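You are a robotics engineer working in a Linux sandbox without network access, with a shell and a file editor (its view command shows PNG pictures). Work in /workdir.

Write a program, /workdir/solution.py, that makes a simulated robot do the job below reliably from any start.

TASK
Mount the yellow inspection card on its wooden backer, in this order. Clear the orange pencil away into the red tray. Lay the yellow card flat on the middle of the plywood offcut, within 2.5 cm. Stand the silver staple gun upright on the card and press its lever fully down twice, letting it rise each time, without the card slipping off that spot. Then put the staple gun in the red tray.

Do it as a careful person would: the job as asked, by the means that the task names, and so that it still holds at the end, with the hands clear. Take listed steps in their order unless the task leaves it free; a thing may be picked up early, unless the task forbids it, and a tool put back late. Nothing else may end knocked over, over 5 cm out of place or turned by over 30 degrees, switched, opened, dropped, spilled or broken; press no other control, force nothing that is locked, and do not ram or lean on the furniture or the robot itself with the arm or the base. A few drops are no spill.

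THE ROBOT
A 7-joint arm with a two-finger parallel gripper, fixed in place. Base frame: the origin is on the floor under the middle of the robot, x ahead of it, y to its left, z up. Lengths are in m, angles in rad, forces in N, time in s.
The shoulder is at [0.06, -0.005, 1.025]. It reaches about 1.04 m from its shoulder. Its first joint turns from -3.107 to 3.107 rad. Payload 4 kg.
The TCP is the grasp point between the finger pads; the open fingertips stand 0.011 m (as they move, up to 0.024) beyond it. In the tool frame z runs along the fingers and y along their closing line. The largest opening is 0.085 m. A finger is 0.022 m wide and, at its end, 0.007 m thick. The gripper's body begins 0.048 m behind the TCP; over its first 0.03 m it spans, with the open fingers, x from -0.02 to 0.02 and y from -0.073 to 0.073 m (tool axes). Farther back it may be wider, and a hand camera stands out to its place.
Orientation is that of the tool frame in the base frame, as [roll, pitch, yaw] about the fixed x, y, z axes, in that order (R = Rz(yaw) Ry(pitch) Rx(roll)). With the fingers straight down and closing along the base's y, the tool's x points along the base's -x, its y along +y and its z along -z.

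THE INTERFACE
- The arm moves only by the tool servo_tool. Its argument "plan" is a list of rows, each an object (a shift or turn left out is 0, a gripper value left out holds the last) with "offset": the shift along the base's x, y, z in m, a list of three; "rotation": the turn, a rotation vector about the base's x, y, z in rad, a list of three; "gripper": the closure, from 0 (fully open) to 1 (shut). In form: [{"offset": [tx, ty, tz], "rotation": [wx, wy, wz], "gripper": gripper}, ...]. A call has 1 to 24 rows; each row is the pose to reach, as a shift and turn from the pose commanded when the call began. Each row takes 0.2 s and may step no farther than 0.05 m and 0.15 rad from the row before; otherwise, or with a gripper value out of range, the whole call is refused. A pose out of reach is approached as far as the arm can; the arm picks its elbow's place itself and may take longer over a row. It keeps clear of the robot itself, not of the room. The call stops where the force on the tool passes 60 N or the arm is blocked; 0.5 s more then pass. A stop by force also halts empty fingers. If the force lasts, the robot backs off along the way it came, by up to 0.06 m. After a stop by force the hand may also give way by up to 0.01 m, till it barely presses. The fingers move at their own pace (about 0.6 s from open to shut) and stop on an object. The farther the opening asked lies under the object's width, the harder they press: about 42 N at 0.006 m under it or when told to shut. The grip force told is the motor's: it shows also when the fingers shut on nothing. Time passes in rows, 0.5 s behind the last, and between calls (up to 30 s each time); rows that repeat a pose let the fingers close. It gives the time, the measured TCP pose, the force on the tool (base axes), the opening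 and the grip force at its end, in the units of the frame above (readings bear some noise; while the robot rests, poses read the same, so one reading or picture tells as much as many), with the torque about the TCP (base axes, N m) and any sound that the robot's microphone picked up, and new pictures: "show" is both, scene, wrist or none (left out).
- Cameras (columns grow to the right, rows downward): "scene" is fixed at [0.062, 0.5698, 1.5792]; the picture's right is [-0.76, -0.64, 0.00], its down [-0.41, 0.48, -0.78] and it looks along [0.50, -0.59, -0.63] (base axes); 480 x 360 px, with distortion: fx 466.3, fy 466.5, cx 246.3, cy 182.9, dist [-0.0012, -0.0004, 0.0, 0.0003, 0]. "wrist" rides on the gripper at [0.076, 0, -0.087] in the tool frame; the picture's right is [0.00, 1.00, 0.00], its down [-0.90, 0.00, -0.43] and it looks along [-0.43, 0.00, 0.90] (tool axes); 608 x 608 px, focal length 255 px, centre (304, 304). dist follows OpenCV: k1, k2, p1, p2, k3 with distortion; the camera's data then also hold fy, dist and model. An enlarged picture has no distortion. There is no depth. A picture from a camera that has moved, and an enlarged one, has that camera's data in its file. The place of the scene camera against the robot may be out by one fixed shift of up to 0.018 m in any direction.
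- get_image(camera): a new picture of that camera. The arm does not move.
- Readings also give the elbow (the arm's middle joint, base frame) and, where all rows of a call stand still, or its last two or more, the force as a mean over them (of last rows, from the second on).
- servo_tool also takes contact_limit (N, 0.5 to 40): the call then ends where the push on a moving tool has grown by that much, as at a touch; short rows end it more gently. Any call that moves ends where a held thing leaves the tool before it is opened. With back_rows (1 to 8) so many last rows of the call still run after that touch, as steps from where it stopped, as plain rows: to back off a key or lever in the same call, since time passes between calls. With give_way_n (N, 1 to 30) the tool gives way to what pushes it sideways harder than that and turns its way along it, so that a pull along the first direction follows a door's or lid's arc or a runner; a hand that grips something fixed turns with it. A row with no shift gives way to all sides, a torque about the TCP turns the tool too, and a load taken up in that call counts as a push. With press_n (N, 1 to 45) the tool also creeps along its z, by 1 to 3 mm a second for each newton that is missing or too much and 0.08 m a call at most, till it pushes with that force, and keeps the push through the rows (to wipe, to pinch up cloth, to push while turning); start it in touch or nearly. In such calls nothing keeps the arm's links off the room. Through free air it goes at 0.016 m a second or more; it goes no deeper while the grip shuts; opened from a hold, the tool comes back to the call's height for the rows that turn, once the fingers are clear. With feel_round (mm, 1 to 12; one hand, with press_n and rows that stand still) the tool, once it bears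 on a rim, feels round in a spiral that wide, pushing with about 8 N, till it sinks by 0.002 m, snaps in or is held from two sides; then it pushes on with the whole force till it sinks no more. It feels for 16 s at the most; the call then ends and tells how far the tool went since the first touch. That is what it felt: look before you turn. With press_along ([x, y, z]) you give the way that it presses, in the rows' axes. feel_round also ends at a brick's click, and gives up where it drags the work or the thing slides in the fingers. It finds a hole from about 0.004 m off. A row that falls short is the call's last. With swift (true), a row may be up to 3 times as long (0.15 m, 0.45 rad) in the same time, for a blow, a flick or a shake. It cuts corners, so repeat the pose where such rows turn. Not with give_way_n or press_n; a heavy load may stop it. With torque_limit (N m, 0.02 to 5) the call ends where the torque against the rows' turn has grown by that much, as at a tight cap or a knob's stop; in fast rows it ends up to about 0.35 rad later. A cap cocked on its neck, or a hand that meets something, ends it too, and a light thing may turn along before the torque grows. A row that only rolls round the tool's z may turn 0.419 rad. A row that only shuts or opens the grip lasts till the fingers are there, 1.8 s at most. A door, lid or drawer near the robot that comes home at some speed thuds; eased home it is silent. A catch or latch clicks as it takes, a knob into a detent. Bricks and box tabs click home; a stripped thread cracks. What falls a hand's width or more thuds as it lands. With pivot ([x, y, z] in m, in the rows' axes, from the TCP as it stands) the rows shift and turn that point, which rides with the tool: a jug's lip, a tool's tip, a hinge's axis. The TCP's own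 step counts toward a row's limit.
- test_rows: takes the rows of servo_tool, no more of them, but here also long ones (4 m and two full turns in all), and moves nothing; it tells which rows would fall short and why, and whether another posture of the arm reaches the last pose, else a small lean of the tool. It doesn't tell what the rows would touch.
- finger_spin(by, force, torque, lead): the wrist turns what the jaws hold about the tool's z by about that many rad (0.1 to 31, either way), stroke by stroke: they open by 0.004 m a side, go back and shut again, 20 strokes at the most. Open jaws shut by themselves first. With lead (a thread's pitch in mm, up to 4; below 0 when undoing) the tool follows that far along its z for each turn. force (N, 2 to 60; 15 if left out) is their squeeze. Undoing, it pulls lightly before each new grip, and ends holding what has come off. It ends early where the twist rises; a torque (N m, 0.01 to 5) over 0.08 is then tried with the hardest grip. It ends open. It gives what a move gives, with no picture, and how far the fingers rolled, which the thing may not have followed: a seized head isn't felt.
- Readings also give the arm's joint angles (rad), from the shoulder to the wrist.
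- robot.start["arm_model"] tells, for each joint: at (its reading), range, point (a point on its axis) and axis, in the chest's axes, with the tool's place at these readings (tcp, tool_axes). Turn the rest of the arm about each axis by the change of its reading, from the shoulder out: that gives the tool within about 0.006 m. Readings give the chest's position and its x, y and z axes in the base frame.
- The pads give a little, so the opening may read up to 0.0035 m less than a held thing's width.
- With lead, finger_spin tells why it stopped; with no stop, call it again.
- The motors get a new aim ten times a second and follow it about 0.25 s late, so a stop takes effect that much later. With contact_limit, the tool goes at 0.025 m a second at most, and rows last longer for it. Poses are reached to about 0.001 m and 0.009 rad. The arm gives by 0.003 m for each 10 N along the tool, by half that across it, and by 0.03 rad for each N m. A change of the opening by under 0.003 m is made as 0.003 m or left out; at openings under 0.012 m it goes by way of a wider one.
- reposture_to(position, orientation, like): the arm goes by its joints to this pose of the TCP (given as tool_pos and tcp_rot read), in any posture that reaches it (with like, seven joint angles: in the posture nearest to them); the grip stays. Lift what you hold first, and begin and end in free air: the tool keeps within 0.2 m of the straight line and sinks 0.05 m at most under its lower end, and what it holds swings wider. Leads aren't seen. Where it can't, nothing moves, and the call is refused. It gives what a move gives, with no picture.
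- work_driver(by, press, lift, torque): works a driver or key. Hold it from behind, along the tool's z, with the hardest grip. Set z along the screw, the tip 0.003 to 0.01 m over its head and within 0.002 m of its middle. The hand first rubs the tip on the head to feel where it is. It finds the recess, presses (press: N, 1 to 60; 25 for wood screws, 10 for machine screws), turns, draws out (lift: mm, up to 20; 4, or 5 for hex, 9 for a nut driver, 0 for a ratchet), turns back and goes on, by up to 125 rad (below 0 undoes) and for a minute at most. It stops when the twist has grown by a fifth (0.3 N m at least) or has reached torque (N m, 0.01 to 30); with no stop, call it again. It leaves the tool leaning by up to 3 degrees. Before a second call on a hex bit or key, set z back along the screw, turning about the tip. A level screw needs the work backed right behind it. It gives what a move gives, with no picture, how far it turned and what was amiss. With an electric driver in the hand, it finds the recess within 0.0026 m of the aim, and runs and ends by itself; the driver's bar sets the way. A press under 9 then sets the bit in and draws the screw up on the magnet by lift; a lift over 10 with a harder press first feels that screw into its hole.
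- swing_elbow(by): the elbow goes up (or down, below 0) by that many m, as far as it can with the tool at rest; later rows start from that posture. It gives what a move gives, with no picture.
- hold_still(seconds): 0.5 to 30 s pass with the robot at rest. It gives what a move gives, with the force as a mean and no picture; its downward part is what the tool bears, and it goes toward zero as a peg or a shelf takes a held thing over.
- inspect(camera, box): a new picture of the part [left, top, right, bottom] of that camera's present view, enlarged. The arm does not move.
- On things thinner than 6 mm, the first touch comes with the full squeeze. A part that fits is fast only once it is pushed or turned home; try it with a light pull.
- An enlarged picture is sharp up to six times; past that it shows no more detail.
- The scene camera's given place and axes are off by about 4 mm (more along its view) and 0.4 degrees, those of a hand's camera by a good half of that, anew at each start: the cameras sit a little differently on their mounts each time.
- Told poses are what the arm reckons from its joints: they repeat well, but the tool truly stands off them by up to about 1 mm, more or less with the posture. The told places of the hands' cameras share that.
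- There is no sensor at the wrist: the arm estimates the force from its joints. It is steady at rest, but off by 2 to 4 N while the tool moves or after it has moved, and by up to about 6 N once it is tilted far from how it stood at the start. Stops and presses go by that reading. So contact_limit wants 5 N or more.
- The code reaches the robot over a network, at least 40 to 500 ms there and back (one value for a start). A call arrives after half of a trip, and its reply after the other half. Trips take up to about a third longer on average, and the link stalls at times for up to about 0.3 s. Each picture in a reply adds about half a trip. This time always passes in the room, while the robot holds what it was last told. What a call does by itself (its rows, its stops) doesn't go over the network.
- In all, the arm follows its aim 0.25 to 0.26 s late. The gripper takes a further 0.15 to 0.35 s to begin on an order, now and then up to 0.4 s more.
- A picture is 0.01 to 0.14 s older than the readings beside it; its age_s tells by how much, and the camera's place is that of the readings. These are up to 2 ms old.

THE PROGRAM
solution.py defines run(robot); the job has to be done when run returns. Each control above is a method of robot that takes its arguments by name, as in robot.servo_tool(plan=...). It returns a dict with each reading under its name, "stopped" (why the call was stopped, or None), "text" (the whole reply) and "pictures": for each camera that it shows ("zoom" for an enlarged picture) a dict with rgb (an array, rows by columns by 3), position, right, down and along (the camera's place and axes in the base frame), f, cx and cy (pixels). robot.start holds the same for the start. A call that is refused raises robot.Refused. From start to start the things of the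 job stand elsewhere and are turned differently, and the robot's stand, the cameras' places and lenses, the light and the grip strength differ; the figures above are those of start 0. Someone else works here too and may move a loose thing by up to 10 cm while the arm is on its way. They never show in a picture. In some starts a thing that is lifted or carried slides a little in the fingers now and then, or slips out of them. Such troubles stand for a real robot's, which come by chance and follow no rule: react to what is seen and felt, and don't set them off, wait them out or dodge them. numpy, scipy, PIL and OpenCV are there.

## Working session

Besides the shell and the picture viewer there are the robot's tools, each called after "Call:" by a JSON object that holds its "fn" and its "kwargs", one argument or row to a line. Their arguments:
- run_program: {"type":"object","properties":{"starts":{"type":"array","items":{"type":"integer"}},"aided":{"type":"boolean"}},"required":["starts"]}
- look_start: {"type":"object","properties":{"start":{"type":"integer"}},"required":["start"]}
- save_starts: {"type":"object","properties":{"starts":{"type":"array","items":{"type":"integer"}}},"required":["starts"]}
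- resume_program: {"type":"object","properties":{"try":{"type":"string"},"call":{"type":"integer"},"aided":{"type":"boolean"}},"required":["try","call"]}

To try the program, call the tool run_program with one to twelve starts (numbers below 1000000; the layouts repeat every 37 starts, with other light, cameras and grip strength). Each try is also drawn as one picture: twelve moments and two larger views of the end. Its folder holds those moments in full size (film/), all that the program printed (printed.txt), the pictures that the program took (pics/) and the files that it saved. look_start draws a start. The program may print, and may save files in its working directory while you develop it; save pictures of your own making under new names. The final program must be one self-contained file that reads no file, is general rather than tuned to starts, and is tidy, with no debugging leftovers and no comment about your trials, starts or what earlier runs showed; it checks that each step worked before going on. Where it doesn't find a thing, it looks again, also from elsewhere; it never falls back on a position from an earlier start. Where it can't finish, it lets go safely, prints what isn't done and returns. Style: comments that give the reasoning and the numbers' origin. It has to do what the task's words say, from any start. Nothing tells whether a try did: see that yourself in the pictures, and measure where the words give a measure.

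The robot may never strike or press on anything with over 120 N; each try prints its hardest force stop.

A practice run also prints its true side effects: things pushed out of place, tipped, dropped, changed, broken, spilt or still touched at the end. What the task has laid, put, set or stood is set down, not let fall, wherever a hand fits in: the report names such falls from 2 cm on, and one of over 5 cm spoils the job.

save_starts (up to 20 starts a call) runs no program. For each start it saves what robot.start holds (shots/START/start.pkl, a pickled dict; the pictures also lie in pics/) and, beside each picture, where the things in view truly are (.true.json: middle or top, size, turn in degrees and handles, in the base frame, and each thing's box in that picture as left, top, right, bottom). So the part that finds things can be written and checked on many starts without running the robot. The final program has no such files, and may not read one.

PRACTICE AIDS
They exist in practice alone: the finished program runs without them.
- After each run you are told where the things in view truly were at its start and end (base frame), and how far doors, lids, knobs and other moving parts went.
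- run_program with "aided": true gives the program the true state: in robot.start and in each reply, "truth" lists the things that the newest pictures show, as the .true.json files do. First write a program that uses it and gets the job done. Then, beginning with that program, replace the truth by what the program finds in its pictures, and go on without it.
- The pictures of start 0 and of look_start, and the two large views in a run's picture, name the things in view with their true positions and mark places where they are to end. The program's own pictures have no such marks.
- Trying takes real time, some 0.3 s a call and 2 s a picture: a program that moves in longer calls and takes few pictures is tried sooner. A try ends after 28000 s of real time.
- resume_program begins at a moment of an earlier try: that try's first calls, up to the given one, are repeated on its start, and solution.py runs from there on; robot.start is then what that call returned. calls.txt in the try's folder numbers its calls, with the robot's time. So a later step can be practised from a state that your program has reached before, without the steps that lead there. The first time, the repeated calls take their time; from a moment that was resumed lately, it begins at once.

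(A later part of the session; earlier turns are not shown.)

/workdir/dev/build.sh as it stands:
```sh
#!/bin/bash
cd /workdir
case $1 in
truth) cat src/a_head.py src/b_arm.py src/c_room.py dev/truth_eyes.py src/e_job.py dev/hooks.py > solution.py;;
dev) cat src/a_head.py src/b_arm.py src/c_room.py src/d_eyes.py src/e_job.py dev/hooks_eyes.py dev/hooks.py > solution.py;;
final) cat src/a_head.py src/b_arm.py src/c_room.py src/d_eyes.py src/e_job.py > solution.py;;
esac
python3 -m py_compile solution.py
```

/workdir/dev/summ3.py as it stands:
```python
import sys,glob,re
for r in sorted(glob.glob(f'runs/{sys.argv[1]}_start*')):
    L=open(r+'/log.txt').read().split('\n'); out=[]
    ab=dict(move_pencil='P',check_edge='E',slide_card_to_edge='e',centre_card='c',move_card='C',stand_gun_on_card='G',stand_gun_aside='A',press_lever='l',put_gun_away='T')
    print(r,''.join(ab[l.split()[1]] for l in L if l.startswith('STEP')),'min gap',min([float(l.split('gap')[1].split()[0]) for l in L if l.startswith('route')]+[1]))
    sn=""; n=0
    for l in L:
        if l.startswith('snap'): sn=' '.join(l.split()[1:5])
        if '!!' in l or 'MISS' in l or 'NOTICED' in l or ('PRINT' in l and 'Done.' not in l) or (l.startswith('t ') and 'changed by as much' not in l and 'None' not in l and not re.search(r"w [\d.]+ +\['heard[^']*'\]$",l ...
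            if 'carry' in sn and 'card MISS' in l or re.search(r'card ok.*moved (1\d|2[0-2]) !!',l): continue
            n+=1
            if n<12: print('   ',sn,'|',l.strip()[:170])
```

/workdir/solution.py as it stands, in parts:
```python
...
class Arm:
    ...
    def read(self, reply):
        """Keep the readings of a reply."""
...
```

```bash
cd /workdir; dev/build.sh final; cp solution.py /tmp/final_045.py; python3 dev/summ3.py 044; for d in runs/044_*; do echo -n "$d: "; grep "set down dz" $d/log.txt | awk '{printf "%.0f/%.1f ", $4*1000,$6*1000}'; echo; done; sed -n '/STEP put_gun_away/,$p' runs/044_start7105/log.txt | cut -c1-200; sed -n '/STEP put_gun_away/,$p' runs/044_start7118/log.txt | cut -c1-200
```

```text
runs/044_start7105 PeCccGllT min gap -0.0033
    3 t 12.8 survey | t 33.8 [ 0.3478 -0.237   1.2355] F [-0.6  1.1 -0.1] w 0.0853  ['out of reach, approached as far as the arm can: row 1']
    3 t 12.8 survey | t 37.1 [ 0.2919 -0.2252  1.1355] F [-1.9 -0.4 -0.2] w 0.0853  ['out of reach, approached as far as the arm can: row 1']
    18 t 246.7 locate | card MISS [0.4946 0.1408 0.8807] 158 share 0.47 n 53 doubt 1.4
    21 t 262.0 locate/survey | card ok [0.4952 0.1349 0.8807] 159 share 0.68 n 198 doubt 1.3 moved 81 !! edge 195
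    21 t 262.0 locate/survey | t 274.1 [ 0.3171 -0.2576  1.2469] F [-0.2  1.3 -0.4] w 0.0853  ['out of reach, approached as far as the arm can: row 1']
    21 t 262.0 locate/survey | t 277.3 [ 0.2906 -0.2253  1.1414] F [-0.9  0.2 -0.8] w 0.0853  ['out of reach, approached as far as the arm can: row 1']
    41 t 516.6 put_gun_away/move_gun/carry | tray MISS [ 0.7965 -0.0597  0.8808] 96 share 0.81 n 22 doubt 30.0
    42 t 538.6 locate | gun ok [ 0.8234 -0.0495  0.8848] 460 share 0.92 n 116 doubt 1.2 moved 18 !!
runs/044_start7107 PeCGllT min gap 0.0185
runs/044_start7109 PeCeCGllT min gap 0.0126
    17 t 161.3 locate | PRINT Setback: the jaws shut to 0 mm, which is not the card. Looking again.
    18 t 193.1 locate | card ok [ 0.6855 -0.1077  0.8809] 2 share 0.95 n 107 doubt 0.9 moved 81 !! edge 91
runs/044_start7112 PeeCGllT min gap -0.0038
    14 t 147.9 slide_card_to_edge/drag_card/touch_card | card MISS [ 0.6383 -0.1653  0.8805] 0 share 0.00 n 0 doubt 45.0
    15 t 160.9 locate | card ok [ 0.5655 -0.164   0.8806] -1 share 0.94 n 106 doubt 1.0 moved 75 !! edge 37
runs/044_start7118 PeCcGllT min gap 0.0031
    10 t 83.4 _w/move_pencil/carry | tray MISS [0.7233 0.3438 0.8805] 6 share 0.84 n 27 doubt 30.0
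runs/044_start7119 PeCGllT min gap 0.0045
runs/044_start7133 PeCGllT min gap 0.0071
    10 t 88.6 _w/move_pencil/carry | tray MISS [0.7136 0.2768 0.8807] 177 share 0.85 n 31 doubt 30.0
runs/044_start7137 PeCGllT min gap -0.0
runs/044_start7138 PeCcGllT min gap 0.0178
runs/044_start7140 PeCGllT min gap 0.0053
runs/044_start7105: -1/13.9 0/34.1 0/34.7 
runs/044_start7107: -1/13.9 1/35.3 1/34.3 
runs/044_start7109: -0/14.1 0/34.4 1/33.6 
runs/044_start7112: -0/14.1 1/33.6 1/33.6 
runs/044_start7118: -0/14.1 -0/34.8 -1/33.7 
runs/044_start7119: 0/14.0 0/33.5 1/33.5 
runs/044_start7133: -2/13.9 -0/34.3 1/34.3 
runs/044_start7137: -1/14.0 0/35.6 1/34.0 
runs/044_start7138: 0/14.0 0/35.6 1/33.9 
runs/044_start7140: -22/14.0 1/34.6 0/34.9 
STEP put_gun_away t 478.0
route [0.4726 0.0863 1.0868] cost 0.1628 gap 0.0489 n 8 cpu 0.0
snap 40 t 484.1 put_gun_away/move_gun/hover_over ('gun',) w 0.0853
   gun ok [0.468  0.0886 0.9018] 338 share 0.91 n 114 doubt 0.7 moved 1
route [0.4717 0.087  1.0868] cost 0.2083 gap 0.0485 n 4 cpu 0.0
feel [0.4715 0.0875 1.0876] -> [0.4717 0.087  0.9918] got [0.4716 0.0869 0.992 ] False F [1.  2.5 0.7] w 0.0704 q [ 0.13  0.57  0.09  1.33 -0.21  1.61 -0.4 ]
route [ 0.8073 -0.0526  1.0538] cost 2.62 gap -0.0033 n 33 cpu 1.0
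snap 41 t 516.6 put_gun_away/move_gun/carry ('tray',) w 0.0347
   tray MISS [ 0.7965 -0.0597  0.8808] 96 share 0.81 n 22 doubt 30.0
feel [ 0.807  -0.0524  1.0534] -> [ 0.8073 -0.0526  0.9988] got [ 0.8077 -0.0529  0.9995] False F [ 0.7  0.6 -7.8] w 0.0347 q [ 0.08  1.1  -0.15  0.29  0.58  1.57  1.55]
t 525.9 [ 0.807  -0.0527  0.9786] F [-0.2  1.6 -3.7] w 0.0347 stopped in row 3: the force on the tool changed by as much as was aske []
t 527.5 [ 0.8073 -0.0528  0.9788] F [ 0.8  0.  -3.4] w 0.0347 stopped in row 4: the force on the tool changed by as much as was aske []
feel [ 0.8077 -0.0529  0.9995] -> [ 0.8073 -0.0526  0.9188] got [ 0.8073 -0.0528  0.9788] True F [ 0.8  0.  -3.4] w 0.0347 q [ 0.08  1.07 -0.15  0.41  0.57  1.48  1.5 ]
set down dz 0.0 w 0.0347
route [ 0.6713 -0.0801  1.1216] cost 0.0 gap 0.0352 n 12 cpu 0.0
snap 42 t 538.6 locate ('gun',) w 0.0853
   gun ok [ 0.8234 -0.0495  0.8848] 460 share 0.92 n 116 doubt 1.2 moved 18 !!
route [ 0.6507 -0.0892  1.1558] cost 0.0 gap 0.0431 n 4 cpu 0.0
snap 43 t 542.0 locate ('tray', 'pencil') w 0.0853
   tray ok [ 0.7975 -0.0698  0.8808] 96 share 0.83 n 94 doubt 1.0 moved 1
   pencil ok [ 0.7702 -0.0741  0.8848] 96 share 0.82 n 106 doubt 2.2 moved 1
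route [ 0.6875 -0.0742  1.1216] cost 0.0 gap 0.0458 n 4 cpu 0.0
snap 44 t 545.4 locate ('gun',) w 0.0853
   gun ok [ 0.8237 -0.0494  0.8848] 100 share 0.91 n 114 doubt 1.2 moved 0
route [0.4343 0.0373 1.1046] cost 0.0 gap 0.0596 n 16 cpu 0.0
snap 45 t 552.0 locate ('card', 'plywood') w 0.0853
   plywood ok [0.4833 0.0808 0.8808] 158 share 0.89 n 67 doubt 1.1 moved 2
   card ok [0.484  0.0803 0.8988] 158 share 0.94 n 106 doubt 0.9 moved 1 edge 183
PRINT Done.
STEP put_gun_away t 377.8
route [0.4235 0.0239 1.0877] cost 0.0 gap 0.0511 n 8 cpu 0.0
snap 31 t 382.7 put_gun_away/move_gun/hover_over ('gun',) w 0.0847
   gun ok [0.4197 0.0143 0.9017] 69 share 0.89 n 112 doubt 0.9 moved 1
feel [0.4239 0.0242 1.0876] -> [0.4237 0.0245 0.9927] got [0.4236 0.0245 0.9922] False F [ 0.  -2.  -1.1] w 0.0699 q [-0.21  0.21 -0.33  1.82  0.07  1.12  1.05]
route [0.6995 0.3497 1.0633] cost 1.4004 gap 0.0044 n 33 cpu 0.9
elbow off 0.0631 -> 0.0577 tcp moved 0.0006 dt 1.1 [ 0.07  0.39 -0.48  1.5   0.25  1.23  1.13]
elbow off 0.0682 -> 0.054 tcp moved 0.0003 dt 1.2 [ 0.1   0.36 -0.47  1.53  0.28  1.14  1.61]
elbow off 0.0669 -> 0.0513 tcp moved 0.0003 dt 1.2 [ 0.09  0.34 -0.46  1.57  0.25  1.03  2.15]
elbow off 0.0605 -> 0.0429 tcp moved 0.0001 dt 1.2 [ 0.27  0.47 -0.32  1.3   0.22  1.15  2.24]
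snap 32 t 415.3 put_gun_away/move_gun/carry ('tray',) w 0.0337
   tray ok [0.7209 0.3437 0.8807] 6 share 0.92 n 69 doubt 0.5 moved 3
route [0.697  0.3512 1.0633] cost 1.6471 gap 0.0031 n 10 cpu 1.4
feel [0.6971 0.3519 1.0634] -> [0.697  0.3512 1.0083] got [0.6973 0.3513 1.0092] False F [ -0.2  -0.6 -10.4] w 0.0337 q [ 0.47  1.08 -0.35  0.23  0.33  1.66  2.7 ]
t 429.8 [0.695  0.3507 0.9875] F [-1.4 -1.5 -5.9] w 0.0337 stopped in row 3: the force on the tool changed by as much as was aske []
t 431.2 [0.695  0.3512 0.9874] F [-1.9  0.2 -5.2] w 0.0337 stopped in row 4: the force on the tool changed by as much as was aske []
feel [0.6973 0.3513 1.0092] -> [0.697  0.3512 0.9283] got [0.695  0.3512 0.9874] True F [-1.9  0.2 -5.2] w 0.0337 q [ 0.45  1.06 -0.35  0.34  0.32  1.59  2.68]
set down dz -0.0009 w 0.0337
route [0.6367 0.2496 1.1288] cost 0.3033 gap 0.0154 n 15 cpu 0.1
snap 33 t 442.5 locate ('gun',) w 0.0851
   gun ok [0.7173 0.3542 0.8847] 184 share 0.93 n 116 doubt 1.2 moved 12
route [0.6391 0.2358 1.163 ] cost 0.0 gap 0.0463 n 4 cpu 0.0
snap 34 t 445.7 locate ('tray', 'pencil') w 0.0851
   tray ok [0.7235 0.3422 0.8807] 6 share 0.89 n 101 doubt 0.9 moved 3
   pencil ok [0.7282 0.3105 0.8847] 187 share 0.92 n 118 doubt 2.2 moved 0
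route [0.6475 0.2507 1.1288] cost 0.0 gap 0.0496 n 4 cpu 0.0
snap 35 t 448.9 locate ('gun',) w 0.0851
   gun ok [0.7174 0.354  0.8847] 184 share 0.93 n 116 doubt 1.1 moved 0
route [ 0.4307 -0.0355  1.1045] cost 0.0 gap 0.0577 n 20 cpu 0.0
snap 36 t 455.9 locate ('card', 'plywood') w 0.0851
   plywood ok [0.4246 0.031  0.8807] 68 share 0.93 n 81 doubt 1.0 moved 6
   card ok [0.4252 0.0324 0.8987] 47 share 0.94 n 106 doubt 0.8 moved 1 edge 185
PRINT Done.
```

```bash
cd /workdir && wc -l solution.py && cmp solution.py /tmp/final_045.py && echo same; awk 'length>100' solution.py | wc -l; grep -n -i -E "log\(|debug|truth|imwrite|open\(|start [0-9]|trial|earlier run|layout" solution.py | head -20; python3 -c "import ast;ast.parse(open('solution.py').read())"; python3 -m pyflakes solution.py 2>&1 | head
```

```text
1927 solution.py
same
0
594:        red, green, blue = np.moveaxis(np.log((rgb + 4) / (320 - rgb)), -1, 0)
818:        colour = np.log(view.sample(view.rgb, pixels) + 10).reshape(len(out), -1, 10, 3).mean(2)
python3.13: No module named pyflakes
```

```bash
cd /workdir && sed -n 1,520p solution.py
```

```text
"""Mount the yellow inspection card on its plywood backer.

The pencil goes into the tray. The card is wider than the jaws open, so it is slid
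over the bench's edge, taken by its faces and laid on the plywood. The staple gun
is stood on it, fired twice and put in the tray.

Every place comes from the wrist camera (an outline of known size is fitted to the
pictures) and every height is confirmed by touch. Each step is a loop: look, act,
look again. That also covers things that were moved meanwhile or that slipped.
Units are m, rad and N; places are in the robot's base frame.
"""
from collections import Counter, namedtuple
from contextlib import suppress

import cv2
import numpy as np
from scipy import ndimage, optimize
from scipy.spatial.transform import Rotation

UP = np.array([0.0, 0.0, 1.0])

# Measured sizes of the things: length, width, height.
PENCIL = (0.204, 0.014, 0.008)    # its 154 mm orange part, and room for the point at either end
CARD = (0.140, 0.100, 0.003)
PLYWOOD = (0.243, 0.080, 0.018)
TRAY = (0.269, 0.189, 0.060)
TRAY_FLOOR = (0.236, 0.156, 0.004)
GUN = (0.180, 0.030, 0.100)
SIZES = {"pencil": PENCIL, "card": CARD, "plywood": PLYWOOD, "tray": TRAY, "gun": GUN}

# The gun in its own axes (u towards the nose, h up from its sole).
LEVER_FRONT = (0.070, 0.110)      # (u, h) of the two ends of the raised lever's top
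LEVER_REAR = (-0.089, 0.144)
GUN_BLOCKS = [                    # u from, u to, half width, h to
    (-0.090, 0.090, 0.015, 0.100),    # frame
    (-0.080, -0.020, 0.025, 0.008),   # rubber foot
    (0.020, 0.072, 0.015, 0.122),     # the sloping lever, as three steps
    (-0.030, 0.020, 0.015, 0.133),
    (-0.090, -0.030, 0.015, 0.144)]

OPEN = 0.085                      # the largest opening of the jaws


class GiveUp(Exception):
    """The job cannot be carried on; the message says why."""


# ------------------------------------------------------------------ geometry

def heading(angle):
    return np.array([np.cos(angle), np.sin(angle), 0.0])


def about(axis, angle):
    return Rotation.from_rotvec(np.asarray(axis, float) * angle).as_matrix()


def wrapped(angle, period=2 * np.pi):
    return (angle + period / 2) % period - period / 2


def flat_distance(a, b):
    return float(np.hypot(a[0] - b[0], a[1] - b[1]))


def grid(*axes):
    """All combinations of the given coordinates, one point per row."""
    return np.stack(np.meshgrid(*axes, indexing="ij"), -1).reshape(-1, len(axes))


class Place(namedtuple("Place", "x y z yaw")):
    """Where a thing rests: the middle of its underside and the way its length points."""

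    @property
    def point(self):
        return np.array(self[:3])

    def to_base(self, local):
        return np.asarray(local, float) @ about(UP, self.yaw).T + self.point

    def to_local(self, points):
        return (np.asarray(points, float) - self.point) @ about(UP, self.yaw)

    def shifted(self, along=0.0, across=0.0, up=0.0, turn=0.0):
        return Place(*self.to_base([along, across, up]), self.yaw + turn)

    def matches(self, other):
        """Whether two sightings agree within twice the camera's error of up to 6 mm."""
        return flat_distance(self, other) < 0.012 and abs(wrapped(self.yaw - other.yaw)) < 0.15


class Pose(namedtuple("Pose", "p R")):
    """The TCP's position and the tool's axes (the columns of R)."""

    def moved(self, shift):
        return Pose(self.p + shift, self.R)

    def raised(self, height):
        return self.moved(UP * height)

    def angle_to(self, other):
        return Rotation.from_matrix(other.R @ self.R.T).magnitude()


def downward(camera_side, lean=0.0):
    """Fingers down and the camera (tool x) towards the heading camera_side.

    A positive lean tips the wrist towards the camera's side.
    """
    return about(UP, camera_side) @ about([0, 1, 0], lean) @ np.diag([1.0, -1.0, -1.0])


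def sideways(direction, roll):
    """Level fingers along a heading, one above the other.

    roll is +1 or -1: the camera is then on the left or on the right.
    """
    return about(UP, direction) @ np.array([[0, 0, 1], [roll, 0, 0], [0, roll, 0]], float)


def between(a, b, step, turn):
    """Evenly spaced poses after a up to b, as arrays of positions and axes."""
    rotation = Rotation.from_matrix(b.R @ a.R.T).as_rotvec()
    count = max(1, np.linalg.norm(b.p - a.p) / step, np.linalg.norm(rotation) / turn)
    t = np.linspace(0, 1, int(np.ceil(count)) + 1)[1:, None]
    return a.p + t * (b.p - a.p), Rotation.from_rotvec(t * rotation).as_matrix() @ a.R


def fingertip(opening):
    """How far the fingertips stand beyond the TCP.

    They swing on 57.5 mm links, from 11 mm (open) to 24 mm (shut).
    """
    return np.sqrt(0.0575 ** 2 - (opening / 2 - 0.0057) ** 2) - 0.033


def lowest_tip(R, opening):
    """From the TCP to the middle of the fingertips' lowest edge, for a tool with the axes R."""
    half = np.array([0.011, opening / 2 + 0.007])
    return R @ [*(-half * np.clip(R[2, :2] * 20, -1, 1)), fingertip(opening)]


def hand_balls(opening, fingers=True):
    """Balls (x, y, z, radius in the tool's axes) that cover the hand and the wrist.

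    Fingers, knuckles and camera follow the robot's data; the rest is measured in pictures.
    """
    tip, pad = fingertip(opening), opening / 2
    balls = [(0, 0, -0.105, 0.040), (0, 0, -0.145, 0.045), (0, 0, -0.19, 0.045),
             (0, 0, -0.23, 0.045), (0, 0, -0.27, 0.045), (0, 0, -0.309, 0.047),
             (0.086, 0, -0.102, 0.024),                     # the camera
             (-0.038, 0, -0.100, 0.021)]                    # the box opposite it
    for side in (-1, 1):
        balls.append((0.064, side * 0.028, -0.152, 0.026))  # the white module
        for x in (-0.007, 0.007):
            balls += [(x, side * (0.050 + 0.08 * opening), -0.070 - 0.2 * opening, 0.012),
                      (x, side * (0.035 + 0.33 * opening), -0.050 - 0.15 * opening, 0.011),
                      (x, side * (pad + 0.020), tip - 0.051, 0.011)]
            if fingers:
                balls += [(x, side * (pad + 0.0065), tip - 0.022, 0.007),
                          (x, side * (pad + 0.0035), tip - 0.004, 0.004)]
    return np.array(balls)


def outline(size, spacing=0.025):
    """Points round the underside of a block of this size, in its own axes."""
    xs, ys = (np.linspace(-s / 2, s / 2, int(np.ceil(s / spacing)) + 1) for s in size[:2])
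    return np.vstack([grid(xs, ys[[0, -1]], [0.0]), grid(xs[[0, -1]], ys[1:-1], [0.0])])


GUN_POINTS = np.vstack([
    outline(GUN, 0.03),                               # sole
    outline(GUN, 0.03) + [0, 0, 0.07],                # top bar
    grid([-0.08, -0.02], [-0.025, 0.025], [0]),       # rubber foot
    grid([0.09], [-0.015, 0.015], [0.1]),             # top of the nose
    grid([-0.09], [-0.015, 0.015], [0.144])])         # end of the lever


# ------------------------------------------------------------------ the arm

class Arm:
    """The robot's calls, its newest readings and its postures."""

    def __init__(self, robot):
        self.robot = robot
        self.read(robot.start)
        model = robot.start["arm_model"]
        joints = np.array(model["point"])
        self.shoulder = np.array(robot.start["chest position"]) + [*joints[0, :2], joints[1, 2]]
        self.upper_arm = np.linalg.norm(joints[3] - joints[1])
        self.forearm = np.linalg.norm(joints[5] - joints[3])
        self.hand = np.linalg.norm(np.array(model["tcp"]) - joints[5])
        # Plans stay 0.1 rad inside the joints' ranges, and 0.3 rad away from a
        # stretched elbow or wrist, where small tool moves need large joint moves.
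        self.low, self.high = np.array(model["range"]).T + [[0.1], [-0.1]]
        self.low[[3, 5]] = 0.3

    def read(self, reply):
        """Keep the readings of a reply."""
        self.pose = Pose(np.array(reply["tool_pos"]),
                         Rotation.from_euler("xyz", reply["tcp_rot"]).as_matrix())
        self.joints = np.array(reply["joint angles"])
        self.elbow = np.array(reply["elbow"])
        self.opening = reply["gripper_width"]
        self.force = np.array(reply["wrist_force"])
        self.stopped = reply["stopped"]

    def bearing(self, point):
        return np.arctan2(*(point - self.shoulder)[1::-1])

    def postures(self, p, R):
        """Joint angles, elbows and wrists for tool poses, with the elbow straight up.

        The joints turn about z, y, -z, y, -z, y, -z of the stretched arm. Their
        offsets of about a centimetre are left out: this only serves for planning.
        """
        wrist = p - self.hand * R[:, :, 2]
        x, y, z = (wrist - self.shoulder).T
        a, b = self.upper_arm, self.forearm
        bend = (x * x + y * y + z * z - a * a - b * b) / (2 * a * b)
        q = np.zeros((len(p), 7))
        q[:, 0] = np.arctan2(y, x)
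        q[:, 3] = np.arccos(np.clip(bend, -1, 1)) - np.maximum(bend - 1, 0)
        q[:, 1] = (np.arctan2(np.hypot(x, y), z)
                   - np.arctan2(b * np.sin(q[:, 3]), a + b * np.cos(q[:, 3])))
        upper = Rotation.from_euler("ZY", q[:, :2]).as_matrix()
        lower = Rotation.from_euler("ZY", np.c_[q[:, 0], q[:, 1] + q[:, 3]]).as_matrix()
        rest = lower.transpose(0, 2, 1) @ R * [-1, -1, 1]
        q[:, 4] = -np.arctan2(rest[:, 1, 2], rest[:, 0, 2])
        q[:, 5] = np.arccos(np.clip(rest[:, 2, 2], -1, 1))
        q[:, 6] = -np.arctan2(rest[:, 2, 1], -rest[:, 2, 0])
        return q, self.shoulder + a * upper[:, :, 2], wrist

    def posture(self, pose):
        return self.postures(pose.p[None], pose.R[None])[0][0]

    def reaching(self, pose):
        """The pose with its wrist leant back towards the robot as far as the reach requires."""
        axis = heading(self.bearing(pose.p) - np.pi / 2)
        stretch = abs(self.upper_arm + self.forearm * np.exp(1j * (self.low[3] + 0.1)))
        for lean in np.arange(0, 0.6, 0.02):
            R = about(axis, lean) @ pose.R
            if np.linalg.norm(pose.p - self.hand * R[:, 2] - self.shoulder) < stretch:
                break
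        return Pose(pose.p, R)

    def reposture(self, pose):
        """Go to a pose by the joints, into the posture that the plans assume."""
        try:
            self.read(self.robot.reposture_to(
                position=pose.p.tolist(),
                orientation=Rotation.from_matrix(pose.R).as_euler("xyz").tolist(),
                like=self.posture(pose).tolist()))
        except self.robot.Refused:
            return False
        return not self.stopped

    def raise_elbow(self):
        """The servo lets the elbow drift sideways; the plans have it straight up."""
        wanted = self.postures(self.pose.p[None], self.pose.R[None])[1][0]
        if np.linalg.norm(wanted - self.elbow) > 0.06:
            rise = max(wanted[2] - self.elbow[2], 0) + 0.01
            with suppress(self.robot.Refused):
                self.read(self.robot.swing_elbow(by=float(rise)))

    def servo(self, shifts, rotations=None, opening=None, **options):
        """One servo_tool call; the rows count from the present commanded pose."""
        plan = [{"offset": [float(v) for v in shift]} for shift in shifts]
        for i, row in enumerate(plan):
            if rotations is not None:
                row["rotation"] = [float(v) for v in rotations[i]]
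            if opening is not None:
                row["gripper"] = float(np.clip(1 - opening / OPEN, 0, 1))
        self.read(self.robot.servo_tool(plan=plan, **options))
        return not self.stopped

    def follow(self, poses, step=0.025, **options):
        """Go through these poses in straight legs, 12 rows a call. False if stopped.

        A row may step 0.05 m and 0.15 rad; half that shift cuts corners less.
        """
        legs = [between(a, b, step, 0.14) for a, b in zip([self.pose] + poses, poses)]
        p, R = (np.concatenate(part) for part in zip(*legs))
        for first in range(0, len(p), 12):
            start, rows = self.pose, slice(first, first + 12)
            if not self.servo(p[rows] - start.p,
                              Rotation.from_matrix(R[rows] @ start.R.T).as_rotvec(), **options):
                return False
            aim = Pose(p[rows][-1], R[rows][-1])
            if np.linalg.norm(self.pose.p - aim.p) > 0.008 or self.pose.angle_to(aim) > 0.05:
                # The servo chose an elbow that ran a joint into its end.
                if "contact_limit" in options or not self.reposture(aim):
                    return False
            elif step > 0.02:
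                self.raise_elbow()
        return True

    def feel(self, goal, step=0.002, springy=False):
        """Creep towards a pose. True if something was touched on the way.

        6 N is just above the force reading's error, and 2 mm a row keeps the push
        that builds up during the arm's 0.25 s lag under about 10 N more. A stop is
        only believed when it comes twice at one place, unless the thing is springy.
        """
        for again in range(6):
            start = self.pose.p
            self.follow([goal], min(step, 0.002) if again else step, contact_limit=6)
            if not self.stopped:
                return False
            if springy or again and np.linalg.norm(self.pose.p - start) < 0.002:
                break
        return True

    def grip(self, opening):
        """Set the opening and wait a second, till the fingers have got there."""
        self.servo(np.zeros((5, 3)), opening=opening)


# ------------------------------------------------------------------ keeping clear

class Room:
    """What is known of the workplace, and how near points come to it."""

    def __init__(self):
        self.top = None       # the height of the bench top
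        self.edge = None      # a Place on its front edge, heading out over the floor
        self.end = None       # the free end of that edge, as a coordinate across it
        self.things = {}      # name: Place
        self.clutter = None   # (corner, cell size, distances) for everything else

    def inside_edge(self, points):
        """How far points lie behind the bench's front edge."""
        return -self.edge.to_local(points)[..., 0]

    def inside(self, name, points):
        """How far points lie inside a thing's outline, seen from above."""
        offsets = abs(self.things[name].to_local(points)[..., :2])
        return (np.divide(SIZES[name][:2], 2) - offsets).min(-1)

    def over(self, name, points):
        """Whether all these points lie over a thing."""
        return name in self.things and bool((self.inside(name, points) > 0).all())

    def blocks(self, skip):
        """Obstacles as (Place, lower corner, upper corner) in the Place's axes.

        skip names what is left out: things, "bench" or "tray's inside".
        """
        blocks = []
        if self.edge is not None:
            def furniture(out_from, out_to, from_end, up_from, up_to):
                span = sorted([self.end - np.sign(self.end) * from_end, -np.sign(self.end) * 2.0])
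                blocks.append((self.edge._replace(z=self.top), (out_from, span[0], up_from),
                               (out_to, span[1], up_to)))
            # The bench's measured build, counted from its front edge, free end and top.
            # Wall and cupboard have 15 mm added, as the elbow strays from its planned place.
            if "bench" not in skip:
                furniture(-0.60, 0.000, 0.00, -0.9, 0.000)
            furniture(-0.10, 0.022, 0.00, -0.9, -0.033)   # drawer fronts
            furniture(-0.10, 0.058, 0.00, -0.9, -0.090)   # their handles
            furniture(-0.90, -0.560, 0.215, -0.9, 1.50)   # the wall behind it
            furniture(-0.60, -0.185, 0.375, 0.50, 1.50)   # the cupboard on that wall
        elif self.top is not None:
            blocks.append((Place(0, 0, self.top, 0), (0.2, -2, -0.9), (2, 2, 0)))
        for name, place in self.things.items():
            if name in skip:
                continue
            if name == "gun":
                blocks += [(place, (u0, -half, 0), (u1, half, h)) for u0, u1, half, h in GUN_BLOCKS]
            elif name == "tray" and "tray's inside" in skip:
                (a, b, h), (c, d, _) = np.multiply([TRAY, TRAY_FLOOR], [0.5, 0.5, 1])
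                blocks += [(place, (-a, -b, 0), (-c, b, h)), (place, (c, -b, 0), (a, b, h)),
                           (place, (-a, -b, 0), (a, -d, h)), (place, (-a, d, 0), (a, b, h))]
            else:
                a, b, h = SIZES[name]
                blocks.append((place, (-a / 2, -b / 2, 0), (a / 2, b / 2, h)))
        return blocks

    def gauge(self, skip=()):
        """A function that gives the distance from points to the nearest obstacle."""
        blocks = self.blocks(skip)
        middles = np.array([at.to_base(np.add(low, high) / 2) for at, low, high in blocks])
        halves = np.array([np.subtract(high, low) / 2 for _, low, high in blocks])
        cos, sin = np.array([heading(at.yaw)[:2] for at, _, _ in blocks]).T

        def distance(points):
            x, y, z = (points[..., i, None] - middles[:, i] for i in range(3))
            a = np.abs(x * cos + y * sin) - halves[:, 0]
            b = np.abs(y * cos - x * sin) - halves[:, 1]
            c = np.abs(z) - halves[:, 2]
            outside = np.sqrt(np.maximum(a, 0) ** 2 + np.maximum(b, 0) ** 2 + np.maximum(c, 0) ** 2)
            nearest = (outside + np.minimum(np.maximum(np.maximum(a, b), c), 0)).min(-1)
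            if self.clutter is not None:
                corner, cell, field = self.clutter
                cells = np.moveaxis((points - corner) / cell, -1, 0)
                clutter = ndimage.map_coordinates(field, cells, order=1, cval=1)
                nearest = np.minimum(nearest, clutter)
            return nearest
        return distance


Rating = namedtuple("Rating", "cost gap")
LEAST_GAP = -0.012    # the outlines of hand and clutter err on the large side by up to this much


class Planner:
    """Rates tool paths for clearance and reach, and searches for good ones.

    A cost of 1 weighs as much as a metre's detour. Costs only put the options in
    order; whether an option may be used at all hangs on its least gap.
    """

    COMFORT = 0.025   # a gap that swallows the errors of sight, arm and corner cutting

    def __init__(self, arm, room):
        self.arm, self.room = arm, room
        self.random = np.random.default_rng(0)
        self.bumps = []   # poses in which the hand met something that the Room does not have

    def rate_samples(self, p, R, balls, gauge):
        """The Rating of closely spaced poses; a path out of reach has a gap of -1."""
        arm = self.arm
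        q, elbow, wrist = arm.postures(p, R)
        hand = p[:, None] + balls[:, :3] @ R.transpose(0, 2, 1)
        links = elbow[:, None] + np.linspace(0, 0.8, 5)[:, None] * (wrist - elbow)[:, None]
        gaps = np.hstack([gauge(hand) - balls[:, 3], gauge(links) - 0.05]).min(1)
        # The robot's own column: 0.12 m round the shoulder's axis stays free.
        column = np.hypot(*np.moveaxis(hand[..., :2] - arm.shoulder[:2], -1, 0)) - balls[:, 3]
        gaps = np.minimum(gaps, column.min(1) - 0.12)
        q[:, 4:] = np.unwrap(q[:, 4:], axis=0)
        beyond = np.maximum(arm.low - q, q - arm.high).max()
        tight = np.maximum(1 - gaps / self.COMFORT, 0) ** 2
        cost = 2 * tight.max() + tight.mean() + 5 * max(beyond + 0.1, 0)
        for bump in self.bumps:    # shunned within a hand's radius and 0.45 rad (a trace of 2.8)
            alike = (R * bump.R).sum((1, 2)) > 2.8
            cost += 2 * np.any(alike & (np.linalg.norm(p - bump.p, axis=1) < 0.045))
        return Rating(cost + 10, -1.0) if beyond > 0 else Rating(cost, gaps.min())

    def rate(self, poses, balls, gauge):
        """The Rating of the straight moves through these poses."""
        legs = [(poses[0].p[None], poses[0].R[None])]
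        legs += [between(a, b, 0.015, 0.15) for a, b in zip(poses, poses[1:])]
        return self.rate_samples(*(np.concatenate(part) for part in zip(*legs)), balls, gauge)

    def effort(self, pose):
        """A small cost for the joint travel to a pose, to choose among equals."""
        return 0.05 * np.abs(self.arm.posture(pose) - self.arm.joints).max()

    def route(self, goal, opening, load=None, skip=()):
        """The poses of the best path found from here to goal; None if it is not free.

        The path has three free corners, each a position and the share of the turn
        done by then. They start from a few plain shapes and are then shaken at
        random, keeping what helps. load is the points of a held thing in the
        tool's axes: it is kept low and over the bench, in case it slips out.
        """
        start, room = self.arm.pose, self.room
        gauge = room.gauge(skip)
        balls = hand_balls(opening)
        if load is not None:
            balls = np.vstack([balls, np.c_[load, np.zeros(len(load))]])
        turned = self.turning(start, goal, keep_level=load is not None)
        # A free path keeps 3 mm off everything, unless one of its ends is tighter still.
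        least = min(0.006, *(self.rate([end], balls, gauge).gap for end in (start, goal))) - 0.003

        def samples(corners):
            """Positions and axes every 0.02 m or 0.135 rad after the start; the path's length."""
            knots = np.vstack([[*start.p, 0], corners, [*goal.p, 1]])
            steps = np.diff(knots, axis=0)
            lengths = np.linalg.norm(steps[:, :3], axis=1)
            counts = np.maximum(lengths / 0.02, np.abs(steps[:, 3]) * turned.angle / 0.135)
            marks = np.concatenate([i + np.linspace(0, 1, int(n) + 2)[1:]
                                    for i, n in enumerate(counts)])
            path = np.column_stack([np.interp(marks, range(len(knots)), k) for k in knots.T])
            return path[:, :3], turned(path[:, 3]), lengths.sum() + 0.1 * np.abs(steps[:, 3]).sum()

        def rated(corners):
            p, R, length = samples(corners)
            cost, gap = self.rate_samples(p, R, balls, gauge)
            if load is not None:
                held = p[:, None] + load @ R.transpose(0, 2, 1)
                cost += 4 * (held[..., 2].min(1) - room.top).mean()
                cost += 10 * np.maximum(0.03 - room.inside_edge(held.mean(1)), 0).mean()
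            return Rating(cost + length, gap), corners

        def finished(rating, corners):
            poses = [Pose(p, R) for p, R in zip(*samples(corners)[:2])]
            return poses if rating.gap > max(least, LEAST_GAP) else None

        shares = np.array([0.25, 0.5, 0.75])
        line = start.p + shares[:, None] * (goal.p - start.p)
        best = rated(np.c_[line, shares])
        if best[0].gap >= self.COMFORT and load is None:
            return finished(*best)
        shapes = [best]
        ends = np.array([start.p, (start.p + goal.p) / 2, goal.p])
        for rise in (0.0, 0.03, 0.07, 0.12, 0.18):
            for inward in (0.0, 0.1, 0.25):     # the air near the robot is the emptiest
                corners = ends + inward * (self.arm.shoulder - ends) * [[0.3], [1], [0.3]]
                corners[:, 2] = ends[:, 2].max() + rise
                shapes.append(rated(np.c_[corners, [0, 0.5, 1]]))
        shapes.sort(key=lambda shape: shape[0].cost)
        for rating, corners in shapes[:4]:
            for spread in np.geomspace(0.08, 0.01, 120):
                shake = self.random.normal(size=(3, 4)) * [1, 1, 0.6, 4] * spread
                shaken = corners + shake * (self.random.random((3, 1)) < 0.6)
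                shaken[:, 3] = np.clip(shaken[:, 3], 0, 1)
                rating, corners = min((rating, corners), rated(shaken), key=lambda r: r[0].cost)
            best = min(best, (rating, corners), key=lambda r: r[0].cost)
            if best[0].gap > 0.6 * self.COMFORT:
                break
        return finished(*best)

    def turning(self, start, goal, keep_level):
        """The tool's axes as a function of the share of the turn from start to goal.

        The last joint cannot pass its end, so the turn may have to go the long way
        round: about the vertical if something is held, else about the tool's z.
        """
        rotation = Rotation.from_matrix(goal.R @ start.R.T).as_rotvec()
```

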